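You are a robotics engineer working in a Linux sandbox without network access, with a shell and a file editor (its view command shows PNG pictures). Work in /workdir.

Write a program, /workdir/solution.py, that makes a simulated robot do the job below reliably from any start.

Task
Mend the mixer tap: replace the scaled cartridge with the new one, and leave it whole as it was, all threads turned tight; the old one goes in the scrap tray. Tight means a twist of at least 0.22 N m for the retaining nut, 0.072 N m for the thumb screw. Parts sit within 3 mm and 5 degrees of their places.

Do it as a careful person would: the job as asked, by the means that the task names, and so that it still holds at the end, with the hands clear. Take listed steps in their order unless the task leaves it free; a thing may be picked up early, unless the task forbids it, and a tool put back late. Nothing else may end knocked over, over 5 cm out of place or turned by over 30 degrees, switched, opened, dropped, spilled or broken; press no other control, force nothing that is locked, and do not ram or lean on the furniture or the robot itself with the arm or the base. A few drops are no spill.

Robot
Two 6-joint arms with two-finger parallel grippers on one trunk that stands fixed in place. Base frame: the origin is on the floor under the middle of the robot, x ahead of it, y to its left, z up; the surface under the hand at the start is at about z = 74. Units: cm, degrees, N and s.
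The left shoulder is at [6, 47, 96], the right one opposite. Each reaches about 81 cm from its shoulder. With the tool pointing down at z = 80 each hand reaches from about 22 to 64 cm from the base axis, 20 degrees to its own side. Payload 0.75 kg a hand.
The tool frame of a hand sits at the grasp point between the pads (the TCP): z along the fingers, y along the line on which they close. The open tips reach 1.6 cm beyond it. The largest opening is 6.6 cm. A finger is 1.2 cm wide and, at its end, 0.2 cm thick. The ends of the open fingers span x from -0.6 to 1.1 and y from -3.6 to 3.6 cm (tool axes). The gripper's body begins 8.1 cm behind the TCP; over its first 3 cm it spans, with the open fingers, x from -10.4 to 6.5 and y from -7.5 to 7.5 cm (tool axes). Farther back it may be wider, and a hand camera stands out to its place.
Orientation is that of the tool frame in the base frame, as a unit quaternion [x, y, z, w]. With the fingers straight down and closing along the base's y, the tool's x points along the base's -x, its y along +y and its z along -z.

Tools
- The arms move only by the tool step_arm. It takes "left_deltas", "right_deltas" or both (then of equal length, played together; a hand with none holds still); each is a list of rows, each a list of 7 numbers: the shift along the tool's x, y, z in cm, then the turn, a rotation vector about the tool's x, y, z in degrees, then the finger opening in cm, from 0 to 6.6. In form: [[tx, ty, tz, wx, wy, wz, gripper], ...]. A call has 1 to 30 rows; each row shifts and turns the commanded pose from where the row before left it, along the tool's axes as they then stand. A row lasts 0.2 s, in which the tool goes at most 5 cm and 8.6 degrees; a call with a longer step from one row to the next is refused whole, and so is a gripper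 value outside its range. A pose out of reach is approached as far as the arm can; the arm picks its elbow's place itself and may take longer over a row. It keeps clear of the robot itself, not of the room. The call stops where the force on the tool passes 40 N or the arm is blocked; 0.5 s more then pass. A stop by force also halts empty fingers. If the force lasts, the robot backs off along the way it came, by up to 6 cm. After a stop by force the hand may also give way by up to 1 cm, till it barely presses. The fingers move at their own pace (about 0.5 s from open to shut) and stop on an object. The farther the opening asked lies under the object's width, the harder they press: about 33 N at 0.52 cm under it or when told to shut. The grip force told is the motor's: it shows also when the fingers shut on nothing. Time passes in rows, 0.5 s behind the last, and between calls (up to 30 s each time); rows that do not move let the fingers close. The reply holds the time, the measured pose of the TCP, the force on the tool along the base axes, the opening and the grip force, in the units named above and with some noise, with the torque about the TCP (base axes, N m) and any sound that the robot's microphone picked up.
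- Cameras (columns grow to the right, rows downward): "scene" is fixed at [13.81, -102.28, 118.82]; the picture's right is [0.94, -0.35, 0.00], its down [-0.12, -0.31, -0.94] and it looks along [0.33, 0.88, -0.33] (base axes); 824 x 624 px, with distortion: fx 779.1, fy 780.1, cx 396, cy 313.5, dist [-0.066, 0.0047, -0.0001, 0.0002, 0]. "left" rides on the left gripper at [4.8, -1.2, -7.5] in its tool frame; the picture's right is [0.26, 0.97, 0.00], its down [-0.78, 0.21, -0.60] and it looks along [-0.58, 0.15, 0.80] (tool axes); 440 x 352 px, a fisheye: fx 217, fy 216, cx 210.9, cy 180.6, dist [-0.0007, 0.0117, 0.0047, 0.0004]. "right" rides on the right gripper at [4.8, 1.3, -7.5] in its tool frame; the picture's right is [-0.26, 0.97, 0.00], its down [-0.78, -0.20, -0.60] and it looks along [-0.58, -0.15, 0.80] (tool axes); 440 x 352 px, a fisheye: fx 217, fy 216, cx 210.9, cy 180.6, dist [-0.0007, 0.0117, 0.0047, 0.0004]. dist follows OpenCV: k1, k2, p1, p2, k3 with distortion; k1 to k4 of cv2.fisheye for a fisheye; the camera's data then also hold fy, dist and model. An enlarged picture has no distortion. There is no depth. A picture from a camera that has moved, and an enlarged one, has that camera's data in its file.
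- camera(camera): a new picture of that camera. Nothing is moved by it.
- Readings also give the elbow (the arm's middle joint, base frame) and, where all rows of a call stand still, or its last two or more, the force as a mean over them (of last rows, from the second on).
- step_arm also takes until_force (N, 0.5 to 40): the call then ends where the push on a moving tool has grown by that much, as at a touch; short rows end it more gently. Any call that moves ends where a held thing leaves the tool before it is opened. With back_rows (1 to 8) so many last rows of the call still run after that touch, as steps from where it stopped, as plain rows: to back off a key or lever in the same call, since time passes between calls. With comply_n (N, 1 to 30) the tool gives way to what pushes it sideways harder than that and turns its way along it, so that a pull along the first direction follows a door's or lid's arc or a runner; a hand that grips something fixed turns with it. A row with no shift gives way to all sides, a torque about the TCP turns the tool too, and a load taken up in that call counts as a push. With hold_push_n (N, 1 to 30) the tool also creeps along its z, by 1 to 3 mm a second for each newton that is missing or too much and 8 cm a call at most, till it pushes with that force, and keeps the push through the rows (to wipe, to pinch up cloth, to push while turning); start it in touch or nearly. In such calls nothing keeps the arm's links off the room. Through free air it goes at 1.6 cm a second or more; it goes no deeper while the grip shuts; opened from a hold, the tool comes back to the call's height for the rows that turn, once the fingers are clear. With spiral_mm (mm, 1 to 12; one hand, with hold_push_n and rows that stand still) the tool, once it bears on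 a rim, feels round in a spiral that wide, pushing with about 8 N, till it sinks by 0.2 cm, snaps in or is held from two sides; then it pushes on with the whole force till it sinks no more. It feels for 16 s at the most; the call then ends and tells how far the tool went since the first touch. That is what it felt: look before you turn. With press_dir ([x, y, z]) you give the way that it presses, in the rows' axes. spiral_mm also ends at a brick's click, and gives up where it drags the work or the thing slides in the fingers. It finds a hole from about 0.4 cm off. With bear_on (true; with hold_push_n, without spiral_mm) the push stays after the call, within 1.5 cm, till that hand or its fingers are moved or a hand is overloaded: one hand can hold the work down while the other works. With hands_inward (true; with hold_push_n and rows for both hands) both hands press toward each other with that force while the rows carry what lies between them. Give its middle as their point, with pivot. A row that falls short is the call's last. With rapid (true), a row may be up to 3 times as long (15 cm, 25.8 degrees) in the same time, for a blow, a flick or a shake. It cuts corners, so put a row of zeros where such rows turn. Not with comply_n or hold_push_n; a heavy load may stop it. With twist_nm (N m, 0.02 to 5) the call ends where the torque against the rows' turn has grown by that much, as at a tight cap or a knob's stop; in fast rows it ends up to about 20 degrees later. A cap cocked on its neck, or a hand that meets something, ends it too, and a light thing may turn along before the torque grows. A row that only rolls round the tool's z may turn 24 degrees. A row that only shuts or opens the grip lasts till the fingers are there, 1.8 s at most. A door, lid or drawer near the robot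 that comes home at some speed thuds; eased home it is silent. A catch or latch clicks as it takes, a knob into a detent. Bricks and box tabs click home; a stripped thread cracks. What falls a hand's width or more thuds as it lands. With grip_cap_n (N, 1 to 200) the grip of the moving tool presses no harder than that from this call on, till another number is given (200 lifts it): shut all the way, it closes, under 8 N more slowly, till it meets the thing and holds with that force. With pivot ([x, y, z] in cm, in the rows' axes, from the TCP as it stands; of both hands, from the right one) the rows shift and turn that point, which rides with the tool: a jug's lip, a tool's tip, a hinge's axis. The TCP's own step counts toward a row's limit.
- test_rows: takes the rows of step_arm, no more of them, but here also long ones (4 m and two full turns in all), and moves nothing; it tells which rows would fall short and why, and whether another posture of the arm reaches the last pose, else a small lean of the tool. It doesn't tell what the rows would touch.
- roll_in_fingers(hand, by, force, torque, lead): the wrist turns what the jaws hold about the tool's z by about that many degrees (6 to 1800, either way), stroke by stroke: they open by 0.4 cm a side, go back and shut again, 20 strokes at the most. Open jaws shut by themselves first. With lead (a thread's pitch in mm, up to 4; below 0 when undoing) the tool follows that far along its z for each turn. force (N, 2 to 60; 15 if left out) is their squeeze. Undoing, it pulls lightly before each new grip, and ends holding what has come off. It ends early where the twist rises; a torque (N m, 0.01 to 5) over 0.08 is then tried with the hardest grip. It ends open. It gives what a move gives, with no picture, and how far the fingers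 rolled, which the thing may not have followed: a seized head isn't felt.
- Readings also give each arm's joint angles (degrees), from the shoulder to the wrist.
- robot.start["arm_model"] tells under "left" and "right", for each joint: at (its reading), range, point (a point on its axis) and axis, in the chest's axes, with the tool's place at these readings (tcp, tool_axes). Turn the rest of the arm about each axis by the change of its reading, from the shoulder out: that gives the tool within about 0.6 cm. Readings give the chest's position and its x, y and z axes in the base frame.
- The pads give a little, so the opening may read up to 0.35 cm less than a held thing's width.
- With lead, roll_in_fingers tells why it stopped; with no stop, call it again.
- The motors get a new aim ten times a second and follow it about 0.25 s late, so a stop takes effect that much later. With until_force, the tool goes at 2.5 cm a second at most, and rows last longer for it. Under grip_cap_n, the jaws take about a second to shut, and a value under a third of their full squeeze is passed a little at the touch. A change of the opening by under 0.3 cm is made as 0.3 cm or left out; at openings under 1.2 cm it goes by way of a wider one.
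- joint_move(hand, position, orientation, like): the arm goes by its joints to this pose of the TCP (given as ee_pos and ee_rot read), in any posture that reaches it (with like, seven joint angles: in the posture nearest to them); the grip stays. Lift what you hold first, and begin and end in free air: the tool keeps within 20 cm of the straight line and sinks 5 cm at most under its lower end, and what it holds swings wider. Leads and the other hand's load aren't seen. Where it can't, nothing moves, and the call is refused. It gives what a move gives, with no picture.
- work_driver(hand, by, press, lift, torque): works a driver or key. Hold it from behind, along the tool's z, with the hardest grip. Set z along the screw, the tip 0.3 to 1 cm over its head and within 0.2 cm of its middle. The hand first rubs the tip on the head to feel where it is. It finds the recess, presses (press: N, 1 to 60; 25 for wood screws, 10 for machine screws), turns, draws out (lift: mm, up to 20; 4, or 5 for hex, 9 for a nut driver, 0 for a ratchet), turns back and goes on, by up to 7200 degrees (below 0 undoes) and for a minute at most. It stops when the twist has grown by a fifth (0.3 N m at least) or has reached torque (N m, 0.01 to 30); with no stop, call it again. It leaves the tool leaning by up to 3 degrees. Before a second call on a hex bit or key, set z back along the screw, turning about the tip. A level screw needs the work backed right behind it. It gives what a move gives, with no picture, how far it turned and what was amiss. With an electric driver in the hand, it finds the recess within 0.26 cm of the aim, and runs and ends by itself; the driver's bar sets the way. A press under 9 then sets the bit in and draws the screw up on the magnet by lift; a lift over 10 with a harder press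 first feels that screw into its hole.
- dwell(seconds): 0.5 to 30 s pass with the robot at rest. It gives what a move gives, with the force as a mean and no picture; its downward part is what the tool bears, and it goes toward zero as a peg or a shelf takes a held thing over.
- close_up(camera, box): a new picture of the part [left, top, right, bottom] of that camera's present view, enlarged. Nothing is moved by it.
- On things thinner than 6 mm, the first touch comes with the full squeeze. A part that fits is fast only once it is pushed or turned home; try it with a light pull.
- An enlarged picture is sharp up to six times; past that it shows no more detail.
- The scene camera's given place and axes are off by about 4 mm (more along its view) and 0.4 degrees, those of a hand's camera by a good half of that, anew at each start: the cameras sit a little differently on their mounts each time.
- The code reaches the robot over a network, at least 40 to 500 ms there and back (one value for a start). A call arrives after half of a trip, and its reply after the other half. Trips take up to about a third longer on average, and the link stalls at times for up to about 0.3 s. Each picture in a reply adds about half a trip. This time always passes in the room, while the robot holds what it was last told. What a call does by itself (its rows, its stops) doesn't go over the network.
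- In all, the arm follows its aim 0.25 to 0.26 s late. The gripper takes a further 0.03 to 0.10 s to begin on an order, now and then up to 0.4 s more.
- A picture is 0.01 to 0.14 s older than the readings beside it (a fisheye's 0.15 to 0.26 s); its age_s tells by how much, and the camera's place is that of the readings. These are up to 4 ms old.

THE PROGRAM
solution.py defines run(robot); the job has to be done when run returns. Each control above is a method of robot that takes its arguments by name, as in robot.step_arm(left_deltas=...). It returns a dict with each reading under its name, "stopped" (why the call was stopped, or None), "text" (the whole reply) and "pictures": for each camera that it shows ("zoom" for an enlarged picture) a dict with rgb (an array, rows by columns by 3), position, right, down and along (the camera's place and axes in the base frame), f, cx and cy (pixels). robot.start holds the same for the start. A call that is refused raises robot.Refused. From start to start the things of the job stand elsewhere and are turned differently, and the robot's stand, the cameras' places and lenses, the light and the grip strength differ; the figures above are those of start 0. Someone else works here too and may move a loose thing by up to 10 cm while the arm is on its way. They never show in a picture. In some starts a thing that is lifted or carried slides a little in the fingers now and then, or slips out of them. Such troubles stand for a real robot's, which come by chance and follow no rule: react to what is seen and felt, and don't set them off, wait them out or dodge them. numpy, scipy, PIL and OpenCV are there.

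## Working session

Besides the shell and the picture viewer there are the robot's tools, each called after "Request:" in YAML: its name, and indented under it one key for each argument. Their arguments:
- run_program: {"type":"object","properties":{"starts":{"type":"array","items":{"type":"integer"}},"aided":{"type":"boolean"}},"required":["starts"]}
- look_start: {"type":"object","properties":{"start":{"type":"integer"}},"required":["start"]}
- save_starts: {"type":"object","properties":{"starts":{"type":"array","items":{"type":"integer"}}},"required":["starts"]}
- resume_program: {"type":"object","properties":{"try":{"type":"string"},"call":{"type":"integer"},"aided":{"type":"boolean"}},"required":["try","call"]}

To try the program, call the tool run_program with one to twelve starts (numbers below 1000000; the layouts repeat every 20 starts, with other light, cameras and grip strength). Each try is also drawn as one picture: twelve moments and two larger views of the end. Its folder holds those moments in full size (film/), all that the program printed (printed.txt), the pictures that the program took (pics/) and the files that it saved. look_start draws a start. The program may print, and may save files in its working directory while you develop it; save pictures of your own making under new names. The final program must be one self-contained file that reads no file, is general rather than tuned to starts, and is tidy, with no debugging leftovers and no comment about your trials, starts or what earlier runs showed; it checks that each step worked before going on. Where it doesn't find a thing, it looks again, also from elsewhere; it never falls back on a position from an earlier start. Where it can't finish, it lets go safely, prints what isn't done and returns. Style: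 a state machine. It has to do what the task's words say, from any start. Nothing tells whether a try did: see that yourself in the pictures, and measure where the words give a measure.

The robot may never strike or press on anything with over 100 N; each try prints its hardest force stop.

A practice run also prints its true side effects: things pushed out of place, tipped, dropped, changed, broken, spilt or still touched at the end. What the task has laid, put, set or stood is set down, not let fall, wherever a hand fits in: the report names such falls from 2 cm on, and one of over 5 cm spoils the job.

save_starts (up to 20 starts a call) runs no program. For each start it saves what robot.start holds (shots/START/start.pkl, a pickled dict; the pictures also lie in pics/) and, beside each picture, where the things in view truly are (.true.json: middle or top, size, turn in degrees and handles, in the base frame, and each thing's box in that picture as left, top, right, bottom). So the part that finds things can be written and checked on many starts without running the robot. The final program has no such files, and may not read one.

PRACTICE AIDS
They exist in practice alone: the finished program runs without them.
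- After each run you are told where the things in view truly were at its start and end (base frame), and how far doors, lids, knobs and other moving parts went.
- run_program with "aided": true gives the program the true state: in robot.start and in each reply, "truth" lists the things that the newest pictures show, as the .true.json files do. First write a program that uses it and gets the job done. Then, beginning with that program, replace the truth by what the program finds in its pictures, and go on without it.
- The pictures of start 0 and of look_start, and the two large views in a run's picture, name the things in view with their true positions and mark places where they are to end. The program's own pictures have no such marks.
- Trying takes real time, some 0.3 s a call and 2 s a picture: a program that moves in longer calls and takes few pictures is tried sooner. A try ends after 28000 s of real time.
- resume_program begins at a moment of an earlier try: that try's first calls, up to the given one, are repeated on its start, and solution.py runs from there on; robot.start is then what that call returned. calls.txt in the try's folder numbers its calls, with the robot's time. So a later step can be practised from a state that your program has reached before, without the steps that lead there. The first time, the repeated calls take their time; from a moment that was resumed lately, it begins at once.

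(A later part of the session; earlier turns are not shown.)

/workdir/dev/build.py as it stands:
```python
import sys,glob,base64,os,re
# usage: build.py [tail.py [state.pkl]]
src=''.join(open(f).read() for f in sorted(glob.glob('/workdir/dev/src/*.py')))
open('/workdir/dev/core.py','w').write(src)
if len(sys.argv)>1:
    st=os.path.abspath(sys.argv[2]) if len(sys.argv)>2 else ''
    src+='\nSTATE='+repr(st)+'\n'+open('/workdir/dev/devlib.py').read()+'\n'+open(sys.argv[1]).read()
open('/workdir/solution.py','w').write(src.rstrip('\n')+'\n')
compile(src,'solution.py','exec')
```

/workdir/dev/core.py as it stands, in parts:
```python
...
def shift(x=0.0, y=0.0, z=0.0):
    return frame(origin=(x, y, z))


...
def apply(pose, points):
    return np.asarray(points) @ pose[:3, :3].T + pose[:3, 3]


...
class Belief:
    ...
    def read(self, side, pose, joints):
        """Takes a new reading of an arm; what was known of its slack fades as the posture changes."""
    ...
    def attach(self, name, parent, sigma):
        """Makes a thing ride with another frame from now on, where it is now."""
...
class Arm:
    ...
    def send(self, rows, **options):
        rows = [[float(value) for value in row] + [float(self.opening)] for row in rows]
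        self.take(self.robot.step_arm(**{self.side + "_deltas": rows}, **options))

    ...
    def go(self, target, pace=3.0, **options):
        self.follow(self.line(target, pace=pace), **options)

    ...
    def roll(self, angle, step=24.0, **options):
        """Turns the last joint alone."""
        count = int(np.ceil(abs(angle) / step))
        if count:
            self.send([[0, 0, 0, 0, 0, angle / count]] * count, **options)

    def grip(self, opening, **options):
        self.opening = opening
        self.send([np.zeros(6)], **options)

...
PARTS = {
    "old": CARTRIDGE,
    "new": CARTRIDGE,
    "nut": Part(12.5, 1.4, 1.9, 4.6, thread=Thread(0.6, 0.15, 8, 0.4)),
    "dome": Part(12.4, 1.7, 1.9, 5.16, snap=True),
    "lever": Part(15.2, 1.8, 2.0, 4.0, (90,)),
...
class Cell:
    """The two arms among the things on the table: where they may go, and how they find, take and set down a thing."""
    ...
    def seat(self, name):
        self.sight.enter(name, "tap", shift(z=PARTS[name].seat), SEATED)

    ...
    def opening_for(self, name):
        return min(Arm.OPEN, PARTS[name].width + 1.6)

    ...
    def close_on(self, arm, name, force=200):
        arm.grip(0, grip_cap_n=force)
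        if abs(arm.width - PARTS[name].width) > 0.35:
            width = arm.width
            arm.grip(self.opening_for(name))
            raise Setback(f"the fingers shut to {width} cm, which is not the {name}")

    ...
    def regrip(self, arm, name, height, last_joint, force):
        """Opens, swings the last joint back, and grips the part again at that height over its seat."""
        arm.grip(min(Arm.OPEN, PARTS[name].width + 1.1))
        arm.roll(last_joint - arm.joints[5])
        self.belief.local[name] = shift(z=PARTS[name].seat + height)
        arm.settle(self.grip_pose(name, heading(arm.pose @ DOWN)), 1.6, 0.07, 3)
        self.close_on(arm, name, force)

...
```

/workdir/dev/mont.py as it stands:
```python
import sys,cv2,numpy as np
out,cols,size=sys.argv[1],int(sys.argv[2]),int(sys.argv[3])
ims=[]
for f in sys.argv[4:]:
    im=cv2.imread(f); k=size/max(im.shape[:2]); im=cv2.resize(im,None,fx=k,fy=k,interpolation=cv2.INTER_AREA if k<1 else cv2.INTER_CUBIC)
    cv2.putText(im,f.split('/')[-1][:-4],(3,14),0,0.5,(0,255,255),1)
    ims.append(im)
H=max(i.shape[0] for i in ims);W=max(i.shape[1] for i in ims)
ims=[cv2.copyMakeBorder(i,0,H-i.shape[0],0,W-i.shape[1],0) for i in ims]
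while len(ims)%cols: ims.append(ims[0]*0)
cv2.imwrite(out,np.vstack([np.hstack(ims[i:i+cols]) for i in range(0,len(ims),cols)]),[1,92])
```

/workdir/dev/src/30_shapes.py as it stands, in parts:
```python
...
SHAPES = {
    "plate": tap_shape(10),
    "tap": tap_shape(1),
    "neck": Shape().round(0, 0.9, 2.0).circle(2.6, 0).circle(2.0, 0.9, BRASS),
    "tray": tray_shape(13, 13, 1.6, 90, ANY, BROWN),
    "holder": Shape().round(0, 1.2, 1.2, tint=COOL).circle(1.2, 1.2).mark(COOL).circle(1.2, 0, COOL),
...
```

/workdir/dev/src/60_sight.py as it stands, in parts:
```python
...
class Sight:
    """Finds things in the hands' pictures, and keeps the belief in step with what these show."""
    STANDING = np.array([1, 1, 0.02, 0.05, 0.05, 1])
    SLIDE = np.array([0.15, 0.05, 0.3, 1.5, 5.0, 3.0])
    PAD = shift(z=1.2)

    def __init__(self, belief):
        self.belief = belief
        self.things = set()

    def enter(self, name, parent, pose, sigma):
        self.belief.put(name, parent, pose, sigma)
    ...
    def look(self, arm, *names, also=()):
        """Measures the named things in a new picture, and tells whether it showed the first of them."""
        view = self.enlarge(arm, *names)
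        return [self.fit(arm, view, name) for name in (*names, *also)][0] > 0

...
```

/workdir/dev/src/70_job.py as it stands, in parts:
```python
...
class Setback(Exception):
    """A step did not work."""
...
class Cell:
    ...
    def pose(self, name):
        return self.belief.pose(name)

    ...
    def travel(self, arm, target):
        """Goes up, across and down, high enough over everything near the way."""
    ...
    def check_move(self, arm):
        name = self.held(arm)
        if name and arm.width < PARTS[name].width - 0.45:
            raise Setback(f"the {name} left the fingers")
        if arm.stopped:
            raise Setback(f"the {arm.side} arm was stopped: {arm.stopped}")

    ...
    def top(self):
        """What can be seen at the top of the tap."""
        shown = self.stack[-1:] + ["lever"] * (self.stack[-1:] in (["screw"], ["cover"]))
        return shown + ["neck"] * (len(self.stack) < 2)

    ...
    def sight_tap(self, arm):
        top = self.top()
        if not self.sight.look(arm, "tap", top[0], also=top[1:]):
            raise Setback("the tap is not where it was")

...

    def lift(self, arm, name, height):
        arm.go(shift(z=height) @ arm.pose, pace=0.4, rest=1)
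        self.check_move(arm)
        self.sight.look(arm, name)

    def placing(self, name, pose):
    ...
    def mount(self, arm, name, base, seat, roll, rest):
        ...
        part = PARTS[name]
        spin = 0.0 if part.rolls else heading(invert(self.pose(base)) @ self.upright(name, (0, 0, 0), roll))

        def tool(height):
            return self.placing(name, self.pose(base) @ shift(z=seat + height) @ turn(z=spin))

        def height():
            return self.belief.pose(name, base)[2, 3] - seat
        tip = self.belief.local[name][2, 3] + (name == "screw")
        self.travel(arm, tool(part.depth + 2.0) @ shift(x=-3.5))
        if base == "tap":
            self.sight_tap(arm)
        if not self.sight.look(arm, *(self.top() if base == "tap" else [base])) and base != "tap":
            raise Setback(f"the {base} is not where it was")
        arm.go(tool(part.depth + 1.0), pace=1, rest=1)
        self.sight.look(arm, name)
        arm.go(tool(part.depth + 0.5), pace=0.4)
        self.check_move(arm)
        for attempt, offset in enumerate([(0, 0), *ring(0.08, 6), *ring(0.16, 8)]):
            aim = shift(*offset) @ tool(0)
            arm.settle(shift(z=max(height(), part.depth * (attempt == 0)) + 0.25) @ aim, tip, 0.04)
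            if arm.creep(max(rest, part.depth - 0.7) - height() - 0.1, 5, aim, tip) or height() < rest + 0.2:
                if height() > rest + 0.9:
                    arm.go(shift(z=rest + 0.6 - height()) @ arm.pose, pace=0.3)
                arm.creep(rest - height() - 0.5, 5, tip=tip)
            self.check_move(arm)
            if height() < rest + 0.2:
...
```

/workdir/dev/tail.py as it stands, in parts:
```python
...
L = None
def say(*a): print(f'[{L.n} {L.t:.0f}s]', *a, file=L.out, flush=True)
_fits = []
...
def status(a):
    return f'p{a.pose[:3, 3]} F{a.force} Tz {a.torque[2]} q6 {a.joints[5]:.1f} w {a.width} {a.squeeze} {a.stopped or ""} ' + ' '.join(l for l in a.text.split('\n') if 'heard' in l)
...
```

```bash
cd /workdir/dev; python3 - <<'E'
import re
p='src/70_job.py'; s=open(p).read()
a=s.index('        tip = self.belief.local[name][2, 3] + (name == "screw")\n        self.travel(arm, tool(part.depth + 2.0)')
b=s.index('        for attempt, offset in enumerate([(0, 0)')
s=s[:a]+'''        beneath = self.top() if base == "tap" else [base]
        clear = max(part.depth, *(apply(self.belief.pose(other, base), SHAPES[other].corners)[:, 2].max() - seat
                                  for other in beneath if other != "lever"))
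        self.travel(arm, tool(clear + 2.5) @ shift(x=-3.5))
        self.sight_held(arm, name)
        if base == "tap":
            self.sight_tap(arm)
        if not self.sight.look(arm, *beneath) and base != "tap":
            raise Setback(f"the {base} is not where it was")
        arm.go(tool(clear + 1.5), pace=1, rest=1)
        self.sight_held(arm, name)
        arm.go(tool(clear + 0.8), pace=0.5)
        arm.go(tool(part.depth + 0.6), pace=0.5, rest=1)
        self.sight_held(arm, name, also=beneath)
        tip = self.belief.local[name][2, 3] + (name == "screw")
'''+s[b:]
s=s.replace('''    def lift(self, arm, name, height):
        arm.go(shift(z=height) @ arm.pose, pace=0.4, rest=1)
        self.check_move(arm)
        self.sight.look(arm, name)
''','''    def sight_held(self, arm, name, also=()):
        self.check_move(arm)
        self.sight.look(arm, name, also=also)

    def lift(self, arm, name, height):
        arm.go(shift(z=height) @ arm.pose, pace=0.4, rest=1)
        self.sight_held(arm, name)
''')
open(p,'w').write(s)
p='src/60_sight.py'; s=open(p).read()
s=s.replace("SLIDE = np.array([0.15, 0.05, 0.3, 1.5, 5.0, 3.0])","SLIDE = np.array([0.15, 0.05, 0.45, 1.5, 5.0, 3.0])")
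open(p,'w').write(s)
E
cd /workdir; python3 dev/build.py dev/tail.py runs/016_start0/state_346_fit.bin
```

```text
(no output)
```

Request:
resume_program:
  try: "016_start0"
  call: 346
  aided: true

```text
start 0: the program ran to its end; ended at 740 s after 56 calls; force stops 0; side effects: none; picture: runs/017_start0/film.png
truly, at the start (base frame, cm): mixer body middle [39.0, -11.0, 80.7], turned -146.0 degrees; new cartridge middle [55.6, -55.8, 77.7], turned -88.0 degrees; mixer lever middle [38.2, -9.8, 90.7], turned -146.0 degrees; dome shroud middle [40.1, -12.6, 87.8], turned -146.0 degrees; screw cover middle [40.1, -12.6, 92.2], turned -146.0 degrees; scrap top [42.9, 16.4, 74.4], turned -79.0 degrees; scrap tray middle [42.9, 16.4, 75.5], turned -79.0 degrees; brown parts tray middle [47.2, -48.1, 74.8], turned -88.0 degrees
truly, at the end (base frame, cm): mixer body middle [43.5, -11.4, 80.7], turned -129.0 degrees; new cartridge middle [45.0, -12.6, 87.7], turned -129.0 degrees; mixer lever middle [43.0, -51.0, 75.9], turned 179.0 degrees; retaining nut middle [45.0, -12.6, 87.3], turned -38.0 degrees; dome shroud middle [51.6, -47.9, 75.7], turned 179.0 degrees; thumb screw middle [55.4, -39.2, 75.6], turned 49.0 degrees; screw cover middle [42.2, -40.9, 75.1], turned -180.0 degrees; scaled cartridge middle [43.1, 16.0, 77.7], turned -130.0 degrees; scrap top [42.9, 16.4, 74.4], turned -79.0 degrees; scrap tray middle [42.9, 16.4, 75.5], turned -79.0 degrees; tap leaflet middle [75.6, -15.7, 87.3], turned -83.0 degrees; brown parts tray middle [47.2, -48.1, 74.8], turned -87.0 degrees
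EXC at 402 Setback('the fingers shut to 0.0 cm, which is not the nut')
end 402 ['new']
```

```bash
cd /workdir/runs/017_start0; cut -c1-200 log.txt; cut -c1-260 calls_log.txt | sed -n 8,60p
```

```text
[346 635s] == STATE fit ['new']
[346 635s] mount right nut tap 12.5 144.66 0.6
[349 646s]    fit nut OK n 97 share 0.82 0.82 sur 1.2 [ 0.02  0.   -0.02 -0.14 -0.4   0.04]
[349 646s]    truth nut [37.2, -10.6, 94.1] [93.3, 95.0] yaw -39.0 tilt 1 | belief [ 38.21 -10.58  93.44] yaw 149 tilt 0.6
[350 646s]    fit tap OK n 155 share 1.00 sur 1.3 [-0.04  0.02  0.13  0.01  0.01  0.01]
[350 646s]    fit new OK n 188 share 0.84 sur 1.4 [-0.01  0.03 -0.07 -0.06  0.01  0.01]
[350 646s]    fit neck OK n 111 share 0.95 sur 3.0 [ 0.01  0.03  0.23 -0.13 -0.05 -0.  ]
[351 646s]    fit new OK n 188 share 0.88 sur 1.1 [-0.   -0.   -0.09  0.04 -0.03 -0.04]
[351 646s]    fit neck OK n 110 share 0.99 sur 2.5 [ 0.01  0.02  0.19 -0.1  -0.07 -0.  ]
[351 646s]    truth new [40.1, -12.6, 87.7] [84.4, 91.0] yaw -146.0 tilt 0 | belief [ 40.96 -12.48  84.38] yaw -146 tilt 0.1
[353 652s]    fit nut OK n 97 share 0.74 0.75 sur 0.6 [ 0.    0.01 -0.    0.11 -0.05 -0.  ]
[353 652s]    truth nut [39.9, -12.6, 93.0] [92.2, 93.8] yaw -38.0 tilt 1 | belief [ 40.9  -12.47  92.26] yaw 149 tilt 0.6
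[356 656s]    fit nut OK n 95 share 0.79 0.78 sur 0.5 [-0.    0.01  0.    0.12 -0.05 -0.  ]
[356 656s]    fit new OK n 40 share 0.70 sur 1.3 [ 0.    0.02 -0.04 -0.28  0.01 -0.  ]
[356 656s]    fit neck FAIL n 17 share 0.88 sur 2.0 [ 0.    0.07  0.06  0.   -0.   -0.  ]
[356 656s]    truth nut [40.1, -12.6, 89.5] [88.7, 90.3] yaw -38.0 tilt 1 | belief [ 41.04 -12.52  88.71] yaw 149 tilt 0.3
[358 660s]   settle 1.85 0.04 -> [-0.02 -0.02  0.07  0.18  0.39 -0.47]
[368 672s]   creep -1.77 5 1.85 -> True p[ 41.   -12.46  89.  ] F[-4.2 -3.8  0.3] Tz -0.01 q6 -95.8 w 4.58 33.1  
[373 678s]   creep -0.53 5 -> False p[ 41.04 -12.48  88.88] F[ -9.4 -10.5  -0.1] Tz 0.02 q6 -95.5 w 4.58 33.5  
[373 678s] screw_in right nut
[375 682s]   roll 257.5 -> p[ 40.96 -12.44  88.66] F[-3.1 -4.4  1.3] Tz 0.04 q6 161.1 w 4.56 32.1  
[378 687s]   roll -323.77 -> p[ 41.08 -12.33  88.74] F[-3.4 -3.4  0.8] Tz -0.04 q6 -161.6 w 5.66 0.0  
[380 690s]   settle 1.6 0.07 3 -> [ 0.03  0.06 -0.1   0.42  0.3  -0.39]
[381 691s]   close_on right nut 8 -> p[ 40.97 -12.48  89.02] F[6.4 5.3 0.9] Tz -0.03 q6 -162.7 w 4.7 7.2  
[382 695s]   roll 324.65 -> p[ 40.92 -12.51  89.04] F[ 5.6  5.7 -0.1] Tz 0.06 q6 161.5 w 4.68 6.8  
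[385 701s]   roll -324.07 -> p[ 40.88 -12.42  89.24] F[ 3.1  2.1 -1.7] Tz 0.02 q6 -161.6 w 5.69 0.0  
[386 702s]   settle 1.6 0.07 3 -> [-0.03 -0.03 -0.01  0.22 -0.14 -0.36]
[387 704s]   close_on right nut 8 -> p[ 40.96 -12.5   88.78] F[-1.7 -1.3  1.1] Tz -0.02 q6 -161.9 w 4.68 6.2  
[388 707s]   roll 323.9 -> p[ 40.95 -12.48  88.65] F[-2.6 -2.4 -0.1] Tz 0.04 q6 161.0 w 4.68 6.1  
[391 713s]   roll -323.84 -> p[ 41.1  -12.51  88.72] F[-4.1 -3.9 -1. ] Tz 0.05 q6 -161.6 w 5.69 0.0  
[392 714s]   settle 1.6 0.07 3 -> [ 0.08  0.04 -0.04  0.29  0.   -0.47]
[393 716s]   close_on right nut 8 -> p[ 41.   -12.51  88.66] F[-1.7 -2.6  1.6] Tz 0.0 q6 -161.9 w 4.61 9.6  
[394 720s]   roll 323.9 -> p[ 41.34 -12.18  88.78] F[-0.5  0.5 -2.6] Tz -0.02 q6 161.1 w 4.2 6.5 stopped in row 14 (right hand): the held thing left the tool; the commanded pose is now the measured on
[397 726s]   roll -323.11 -> p[ 44.71 -16.19  89.94] F[  1.1 -17.   13.5] Tz 0.04 q6 -161.9 w 5.42 0.0  
[400 734s]   settle 1.6 0.07 3 -> [ 0.07 -0.12  0.08 -0.    0.23 -0.17]
[402 740s] EXC Traceback (most recent call last):
  File "solution.py", line 1433, in drive
    state = state()
  File "solution.py", line 1310, in fit
    cell.screw_in(arm, name)
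    ~~~~~~~~~~~~~^^^^^^^^^^^
  File "solution.py", line 1412, in g
    r = f(s, *a, **k)
  File "solution.py", line 1187, in screw_in
    self.regrip(arm, name, max(0.0, thread.length - sunk), -arm.SWING, thread.light_grip)
    ~~~~~~~~~~~^^^^^^^^^^^^^^^^^^^^^^^^^^^^^^^^^^^^^^^^^^^^^^^^^^^^^^^^^^^^^^^^^^^^^^^^^^
  File "solution.py", line 1155, in regrip
    self.close_on(arm, name, force)
    ~~~~~~~~~~~~~^^^^^^^^^^^^^^^^^^
  File "solution.py", line 1412, in g
    r = f(s, *a, **k)
  File "solution.py", line 1050, in close_on
    raise Setback(f"the fingers shut to {width} cm, which is not the {name}")
<run_path>.Setback: the fingers shut to 0.0 cm, which is not the nut

354 653.5 step_arm {'right_deltas': (1, [0.13, 0.19, -0.29, 1.19, 0.54, 0.46], 0.0)} -> [40.66, -13.44, 93.74] [6.5, 6.4, 0.1] [-0.07, 0.11, 0.01] 4.58 32.4 
355 656.0 step_arm {'right_deltas': (8, [-0.01, -0.16, 4.32, -1.29, -0.02, -0.58], 0.0)} -> [40.7, -13.59, 90.63] [1.7, 1.0, 1.8] [-0.09, 0.18, -0.08] 4.58 33.5 
356 656.0 close_up {'camera': 'right', 'box': [146, 92, 275, 222]} -> 
357 658.6 step_arm {'right_deltas': (2, [-0.18, -0.02, -1.27, 1.45, 0.17, -0.22], 0.0)} -> [40.62, -13.64, 90.46] [7.6, 7.4, -1.4] [-0.1, 0.07, -0.01] 4.58 32.9 
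358 659.8 step_arm {'right_deltas': (2, [0.0, -0.31, -0.79, 1.18, 0.13, -0.03], 0.0)} -> [40.65, -13.51, 90.77] [3.5, 1.9, -3.6] [-0.03, 0.09, -0.04] 4.58 33.3 
359 661.0 step_arm {'right_deltas': (2, [0.0, 0.07, 1.22, -1.43, -0.16, 0.02], 0.0)} -> [40.72, -13.42, 90.83] [-3.4, -3.8, -1.9] [0.05, -0.13, 0.02] 4.58 33.1 
360 662.1 step_arm {'right_deltas': (2, [0.0, -0.03, 0.32, -0.33, -0.04, 0.0], 0.0)} -> [40.74, -13.4, 90.84] [0.1, -1.1, 1.1] [-0.1, 0.13, -0.01] 4.58 33.4 
361 663.3 step_arm {'right_deltas': (2, [-0.0, 0.0, 0.35, -0.4, -0.04, -0.0], 0.0)} -> [40.69, -13.42, 90.47] [-3.8, -4.5, -0.1] [-0.01, -0.13, 0.01] 4.58 32.9 
362 664.5 step_arm {'right_deltas': (2, [0.06, 0.3, 0.41, -0.72, -0.09, 0.1], 0.0)} -> [40.65, -13.46, 90.35] [0.7, 1.1, 2.1] [-0.08, -0.03, 0.05] 4.58 33.0 
363 665.7 step_arm {'right_deltas': (2, [0.07, 0.05, 0.2, -0.26, -0.04, 0.09], 0.0)} -> [40.56, -13.6, 90.02] [-2.6, -3.0, 1.0] [0.07, -0.07, 0.04] 4.58 32.8 
364 667.0 step_arm {'right_deltas': (2, [0.1, -0.35, -0.04, 0.37, 0.03, 0.08], 0.0)} -> [40.62, -13.57, 89.89] [-6.2, -6.6, -0.3] [0.03, 0.01, -0.04] 4.58 32.7 
365 668.2 step_arm {'right_deltas': (2, [0.02, -0.08, 0.2, -0.15, -0.02, 0.02], 0.0)} -> [40.67, -13.55, 89.68] [-6.1, -5.6, -0.7] [-0.06, 0.12, -0.03] 4.58 33.0 
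366 669.4 step_arm {'right_deltas': (2, [-0.03, -0.08, 0.16, -0.12, -0.01, -0.05], 0.0)} -> [40.74, -13.5, 89.46] [-5.9, -5.3, -0.7] [-0.07, 0.13, -0.01] 4.58 33.1 
367 670.6 step_arm {'right_deltas': (2, [-0.11, 0.15, 0.33, -0.52, -0.05, -0.11], 0.0)} -> [40.75, -13.56, 89.18] [-5.3, -5.8, -0.8] [0.13, -0.1, -0.01] 4.58 32.8 
368 671.8 step_arm {'right_deltas': (2, [-0.1, -0.08, 0.1, -0.05, 0.01, -0.13], 0.0)} -> [40.71, -13.55, 89.07] [-4.2, -3.8, 0.3] [-0.07, 0.19, -0.01] 4.58 33.1 
369 673.0 step_arm {'right_deltas': (2, [0.01, -0.05, 0.16, -0.13, -0.02, 0.01], 0.0)} -> [40.74, -13.57, 88.99] [-7.2, -7.4, 2.3] [0.45, -0.2, -0.02] 4.58 33.0 
370 674.3 step_arm {'right_deltas': (2, [0.01, -0.01, 0.2, -0.21, -0.02, 0.01], 0.0)} -> [40.75, -13.57, 88.99] [-8.5, -9.6, 2.8] [0.23, -0.14, -0.04] 4.58 33.0 
371 675.5 step_arm {'right_deltas': (2, [0.01, -0.04, 0.32, -0.32, -0.04, 0.0], 0.0)} -> [40.77, -13.56, 88.99] [-11.9, -12.1, 6.6] [0.39, -0.41, 0.01] 4.58 32.9 
372 676.7 step_arm {'right_deltas': (2, [0.01, -0.01, 0.2, -0.21, -0.02, 0.01], 0.0)} -> [40.77, -13.56, 88.99] [-11.1, -11.4, 10.0] [0.21, -0.2, 0.01] 4.58 32.9 
373 677.6 step_arm {'right_deltas': (1, [0.0, 0.03, -0.7, 0.0, 0.0, 0.0], 0.0)} -> [40.76, -13.56, 88.98] [-9.4, -10.5, -0.1] [0.57, -0.5, 0.02] 4.58 33.5 
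374 678.6 step_arm {'right_deltas': (1, [0.0, 0.0, 0.1, 0.0, 0.0, 0.0], 0.0)} -> [40.76, -13.56, 88.98] [-7.6, -9.0, 0.8] [0.46, -0.39, -0.01] 4.58 33.0 
375 681.6 step_arm {'right_deltas': (11, [0.0, 0.0, 0.0, 0.0, 0.0, 257.5], 0.0)} -> [40.66, -13.5, 88.75] [-3.1, -4.4, 1.3] [0.0, 0.38, 0.04] 4.56 32.1 
376 682.5 step_arm {'right_deltas': (1, [0.0, 0.0, 0.0, 0.0, 0.0, 0.0], 0.0)} -> [40.67, -13.5, 88.75] [-4.1, -4.1, 2.2] [0.07, 0.23, 0.01] 4.56 32.7 
377 683.7 step_arm {'right_deltas': (1, [0.0, 0.0, 0.0, 0.0, 0.0, 0.0], 5.699999999999999)} -> [40.77, -13.45, 88.74] [-0.9, -1.6, 1.1] [-0.15, 0.05, 0.03] 5.66 0.1 
378 687.3 step_arm {'right_deltas': (14, [0.0, 0.0, 0.0, 0.0, 0.0, -323.77], 5.699999999999999)} -> [40.78, -13.4, 88.82] [-3.4, -3.4, 0.8] [-0.05, 0.15, -0.04] 5.66 0.0 
379 688.5 step_arm {'right_deltas': (1, [-0.28, 0.14, -0.74, 1.85, 2.64, 0.12], 5.699999999999999)} -> [40.69, -13.56, 88.48] [7.9, 8.0, -2.2] [-0.09, 0.08, -0.04] 5.66 0.0 
380 689.7 step_arm {'right_deltas': (2, [-0.08, -0.12, -0.46, 0.13, 0.45, -0.16], 5.699999999999999)} -> [40.68, -13.59, 89.02] [7.7, 7.7, -0.9] [-0.16, 0.04, -0.01] 5.66 0.0 
381 691.3 step_arm {'right_deltas': (1, [0.0, 0.0, 0.0, 0.0, 0.0, 0.0], 0.0), 'grip_cap_n': 8} -> [40.64, -13.55, 89.03] [6.4, 5.3, 0.9] [-0.07, 0.18, -0.03] 4.7 7.2 
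382 694.9 step_arm {'right_deltas': (14, [0.0, 0.0, 0.0, 0.0, 0.0, 324.65], 0.0)} -> [40.59, -13.58, 89.05] [5.6, 5.7, -0.1] [-0.13, 0.1, 0.06] 4.68 6.8 
383 695.9 step_arm {'right_deltas': (1, [0.0, 0.0, 0.0, 0.0, 0.0, 0.0], 0.0)} -> [40.59, -13.58, 89.05] [6.1, 5.8, -1.3] [-0.12, 0.12, 0.09] 4.68 6.8 
384 697.1 step_arm {'right_deltas': (1, [0.0, 0.0, 0.0, 0.0, 0.0, 0.0], 5.699999999999999)} -> [40.59, -13.58, 89.06] [6.1, 6.5, -1.9] [-0.05, 0.09, 0.02] 5.69 0.1 
385 700.7 step_arm {'right_deltas': (14, [0.0, 0.0, 0.0, 0.0, 0.0, -324.07], 5.699999999999999)} -> [40.55, -13.49, 89.24] [3.1, 2.1, -1.7] [0.08, -0.13, 0.02] 5.69 0.0 
386 701.8 step_arm {'right_deltas': (2, [0.18, 0.17, 1.26, -0.37, -1.21, 0.26], 5.699999999999999)} -> [40.59, -13.54, 88.81] [-5.4, -6.1, 0.0] [0.08, -0.15, -0.01] 5.69 0.1 
387 703.5 step_arm {'right_deltas': (1, [0.0, 0.0, 0.0, 0.0, 0.0, 0.0], 0.0), 'grip_cap_n': 8} -> [40.63, -13.57, 88.8] [-1.7, -1.3, 1.1] [-0.04, 0.08, -0.02] 4.68 6.2 
388 707.0 step_arm {'right_deltas': (14, [0.0, 0.0, 0.0, 0.0, 0.0, 323.9], 0.0)} -> [40.62, -13.55, 88.67] [-2.6, -2.4, -0.1] [-0.03, 0.01, 0.04] 4.68 6.1 
389 708.0 step_arm {'right_deltas': (1, [0.0, 0.0, 0.0, 0.0, 0.0, 0.0], 0.0)} -> [40.62, -13.55, 88.67] [-5.1, -3.6, -0.8] [0.11, -0.19, 0.05] 4.68 6.3 
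390 709.2 step_arm {'right_deltas': (1, [0.0, 0.0, 0.0, 0.0, 0.0, 0.0], 5.699999999999999)} -> [40.63, -13.54, 88.67] [-3.4, -2.9, 0.0] [0.07, -0.06, 0.04] 5.69 0.1 
391 712.8 step_arm {'right_deltas': (14, [0.0, 0.0, 0.0, 0.0, 0.0, -323.84], 5.699999999999999)} -> [40.77, -13.58, 88.74] [-4.1, -3.9, -1.0] [0.09, -0.14, 0.05] 5.69 0.0 
392 714.0 step_arm {'right_deltas': (2, [-0.35, -0.18, 0.3, -0.2, -0.55, -0.34], 5.699999999999999)} -> [40.72, -13.54, 88.7] [-1.4, -0.2, 0.8] [0.04, -0.15, 0.0] 5.69 0.0 
393 716.0 step_arm {'right_deltas': (1, [0.0, 0.0, 0.0, 0.0, 0.0, 0.0], 0.0), 'grip_cap_n': 8} -> [40.67, -13.58, 88.68] [-1.7, -2.6, 1.6] [0.0, -0.22, 0.0] 4.61 9.6 
394 720.4 step_arm {'right_deltas': (14, [0.0, 0.0, 0.0, 0.0, 0.0, 323.9], 0.0)} -> [41.01, -13.25, 88.77] [-0.5, 0.5, -2.6] [-0.02, 0.1, -0.02] 4.2 6.5 ['stopped in row 14 (right hand): the held thing left the tool; the commanded pose is now the measured one'
395 721.4 step_arm {'right_deltas': (1, [0.0, 0.0, 0.0, 0.0, 0.0, 0.0], 0.0)} -> [41.02, -13.24, 88.77] [-0.2, 0.1, -1.3] [-0.03, 0.06, 0.01] 4.2 5.7 
396 722.6 step_arm {'right_deltas': (1, [0.0, 0.0, 0.0, 0.0, 0.0, 0.0], 5.699999999999999)} -> [41.02, -13.24, 88.78] [-1.2, -0.6, 0.2] [0.14, -0.06, 0.05] 5.69 0.0 
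397 726.2 step_arm {'right_deltas': (14, [0.0, 0.0, 0.0, 0.0, 0.0, -323.11], 5.699999999999999)} -> [44.24, -17.19, 89.95] [1.1, -17.0, 13.5] [0.45, 0.33, 0.04] 5.42 0.0 
398 728.5 step_arm {'right_deltas': (11, [-1.94, -4.83, 1.36, 0.69, -1.78, 0.15], 5.699999999999999)} -> [45.06, -18.73, 89.74] [2.3, -0.9, -0.2] [-0.08, 0.13, 0.0] 5.69 0.1 ['stops so far: 1', 'stopped in row 7 (right hand): the arm was blocked (hand on somet
399 732.4 step_arm {'right_deltas': (15, [-2.29, -6.63, 1.31, 1.45, -1.17, -3.3], 5.699999999999999)} -> [39.81, -12.2, 88.59] [-6.8, -6.6, -1.4] [0.06, -0.17, 0.03] 5.69 0.1 ['stops so far: 1']
400 734.1 step_arm {'right_deltas': (4, [0.32, 1.82, -0.86, -0.27, 0.23, 1.16], 5.699999999999999)} -> [40.64, -13.42, 88.44] [7.3, 8.1, -1.6] [-0.01, 0.06, 0.01] 5.69 0.1 ['stops so far: 1']
401 738.3 step_arm {'right_deltas': (1, [0.0, 0.0, 0.0, 0.0, 0.0, 0.0], 0.0), 'grip_cap_n': 8} -> [40.6, -13.59, 88.53] [4.4, 5.7, -1.4] [-0.01, 0.13, -0.03] 0.0 0.1 ['stops so far: 1']
402 739.7 step_arm {'right_deltas': (1, [0.0, 0.0, 0.0, 0.0, 0.0, 0.0], 6.199999999999999)} -> [40.65, -13.54, 88.55] [5.4, 5.6, -1.2] [-0.04, 0.15, -0.01] 6.24 0.1 ['stops so far: 1']
```

```bash
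cd /workdir/runs/017_start0; grep -n "^39[4-8] " calls_log.txt | cut -c1-700; ls film; python3 ../../dev/mont.py /tmp/m.jpg 2 700 $(ls film/* | tail -4)
```

```text
48:394 720.4 step_arm {'right_deltas': (14, [0.0, 0.0, 0.0, 0.0, 0.0, 323.9], 0.0)} -> [41.01, -13.25, 88.77] [-0.5, 0.5, -2.6] [-0.02, 0.1, -0.02] 4.2 6.5 ['stopped in row 14 (right hand): the held thing left the tool; the commanded pose is now the measured one']
49:395 721.4 step_arm {'right_deltas': (1, [0.0, 0.0, 0.0, 0.0, 0.0, 0.0], 0.0)} -> [41.02, -13.24, 88.77] [-0.2, 0.1, -1.3] [-0.03, 0.06, 0.01] 4.2 5.7 
50:396 722.6 step_arm {'right_deltas': (1, [0.0, 0.0, 0.0, 0.0, 0.0, 0.0], 5.699999999999999)} -> [41.02, -13.24, 88.78] [-1.2, -0.6, 0.2] [0.14, -0.06, 0.05] 5.69 0.0 
51:397 726.2 step_arm {'right_deltas': (14, [0.0, 0.0, 0.0, 0.0, 0.0, -323.11], 5.699999999999999)} -> [44.24, -17.19, 89.95] [1.1, -17.0, 13.5] [0.45, 0.33, 0.04] 5.42 0.0 
52:398 728.5 step_arm {'right_deltas': (11, [-1.94, -4.83, 1.36, 0.69, -1.78, 0.15], 5.699999999999999)} -> [45.06, -18.73, 89.74] [2.3, -0.9, -0.2] [-0.08, 0.13, 0.0] 5.69 0.1 ['stops so far: 1', 'stopped in row 7 (right hand): the arm was blocked (hand on something outside); the commanded pose is now the measured one']
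00_0s.png
01_38s.png
02_81s.png
03_117s.png
04_151s.png
05_191s.png
06_242s.png
07_300s.png
08_380s.png
09_496s.png
10_617s.png
11_740s.png
```

View /tmp/m.jpg

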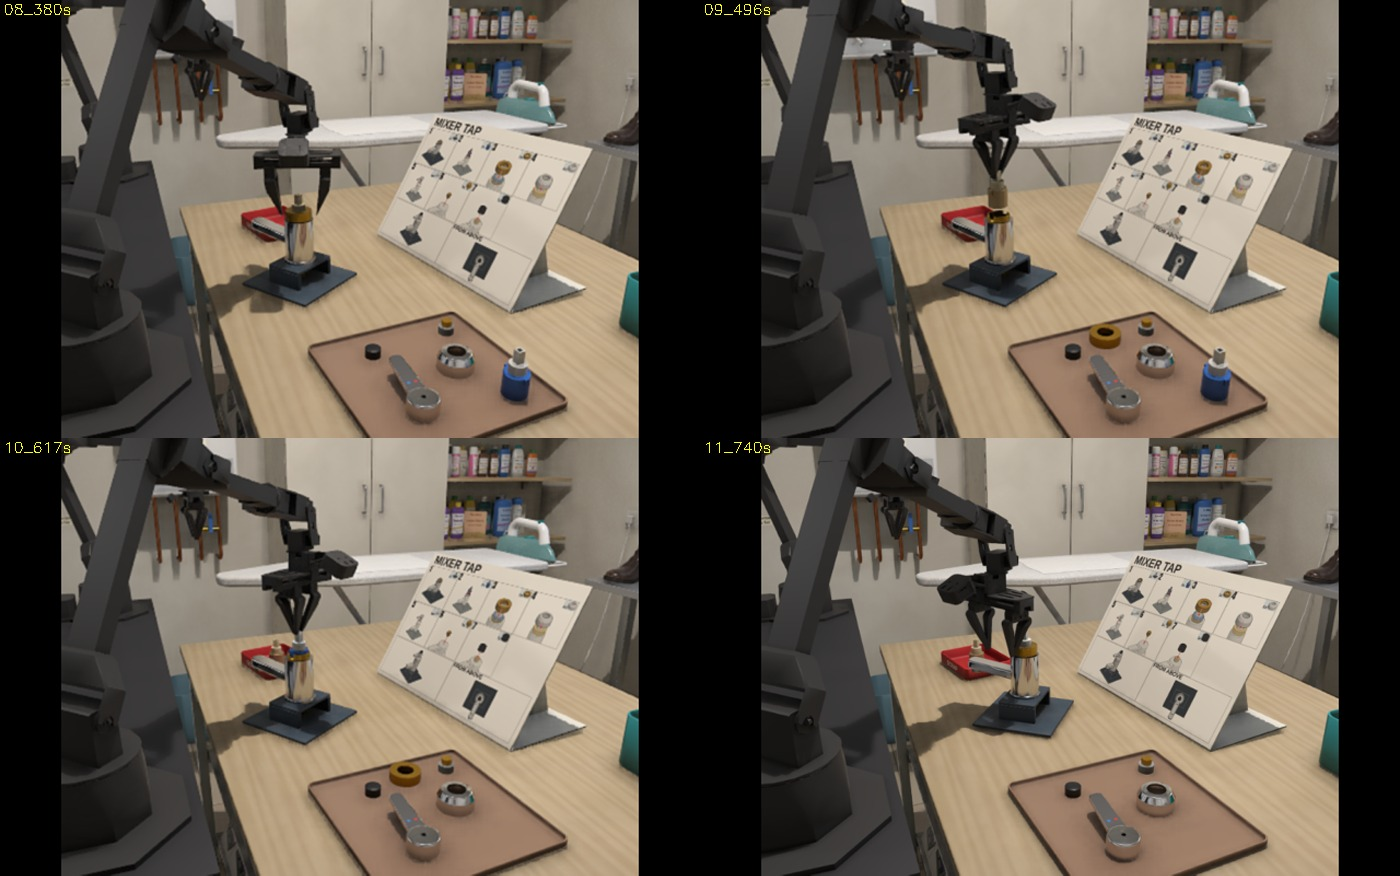

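```bash
cd /workdir/dev; sed -i "s|def say(\*a): print(f'\[{L.n} {L.t:.0f}s\]', \*a, file=L.out, flush=True)|def say(*a): print(f'[{L.n} {L.t:.0f}s]', *a, *([time.strftime('%X')] if str(a[0]).startswith(('==', 'EXC')) else []), file=L.out, flush=True)|" tail.py; grep -n "def say" tail.py
cat tail.py > exp1.py; cat >> exp1.py <<'E'

def probe(arm, step, count, limit):
    for k in range(count):
        arm.send([[0, 0, 0, 0, 0, step]] + [np.zeros(6)] * 2)
        say('  probe', status(arm))
        if abs(arm.torque[2]) > limit: break
def screw_in(self, arm, name):
    thread, sunk = PARTS[name].thread, 0.0
    self.belief.attach(name, "tap", np.zeros(6))
    self.seat(name)
    arm.send([[0, 0, 0.1, 0, 0, 0]])
    for _ in range(9):
        before = arm.joints[5]
        arm.roll(arm.SWING - before, twist_nm=0.08 if name == 'nut' else 0.04)
        sunk += thread.pitch * (arm.joints[5] - before) / 360
        say('sunk', sunk)
        if arm.stopped:
            say(arm.text)
            self.regrip(arm, name, 0.0, 0.0, 200)
            self.sight.look(arm, name)
            probe(arm, 1.0, 30, 0.45 if name == 'nut' else 0.15)
            if arm.torque[2] > (0.45 if name == 'nut' else 0.15):
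                arm.grip(self.opening_for(name)); self.close_on(arm, name)
                probe(arm, -1.0, 14, 5)
                probe(arm, 1.0, 50, 1.5)
                raise Setback('test end')
        self.regrip(arm, name, max(0.0, thread.length - sunk), -arm.SWING, thread.light_grip)
Cell.screw_in = screw_in
E
cd /workdir; python3 dev/build.py dev/exp1.py runs/016_start0/state_346_fit.bin
```

```text
4:def say(*a): print(f'[{L.n} {L.t:.0f}s]', *a, *([time.strftime('%X')] if str(a[0]).startswith(('==', 'EXC')) else []), file=L.out, flush=True)
```

Request:
resume_program:
  try: "016_start0"
  call: 346
  aided: true

```text
start 0: the program ran to its end; ended at 849 s after 137 calls; force stops 0; side effects: mx nut is still touched; picture: runs/018_start0/film.png
truly, at the start (base frame, cm): mixer body middle [39.0, -11.0, 80.7], turned -146.0 degrees; new cartridge middle [55.6, -55.8, 77.7], turned -88.0 degrees; mixer lever middle [38.2, -9.8, 90.7], turned -146.0 degrees; dome shroud middle [40.1, -12.6, 87.8], turned -146.0 degrees; screw cover middle [40.1, -12.6, 92.2], turned -146.0 degrees; scrap top [42.9, 16.4, 74.4], turned -79.0 degrees; scrap tray middle [42.9, 16.4, 75.5], turned -79.0 degrees; brown parts tray middle [47.2, -48.1, 74.8], turned -88.0 degrees
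truly, at the end (base frame, cm): mixer body middle [39.0, -10.9, 80.7], turned -148.0 degrees; new cartridge middle [40.1, -12.5, 87.7], turned -148.0 degrees; mixer lever middle [43.0, -51.0, 75.9], turned 179.0 degrees; retaining nut middle [40.1, -12.5, 87.3], turned -63.0 degrees; dome shroud middle [51.6, -47.9, 75.7], turned 179.0 degrees; thumb screw middle [55.4, -39.2, 75.6], turned 49.0 degrees; screw cover middle [42.2, -40.9, 75.1], turned -180.0 degrees; scaled cartridge middle [43.1, 16.0, 77.7], turned -130.0 degrees; scrap top [42.9, 16.4, 74.4], turned -79.0 degrees; scrap tray middle [42.9, 16.4, 75.5], turned -79.0 degrees; tap leaflet middle [75.6, -15.7, 87.3], turned -83.0 degrees; brown parts tray middle [47.2, -48.1, 74.8], turned -87.0 degrees
EXC at 483 Setback('test end')
end 483 ['new']
```

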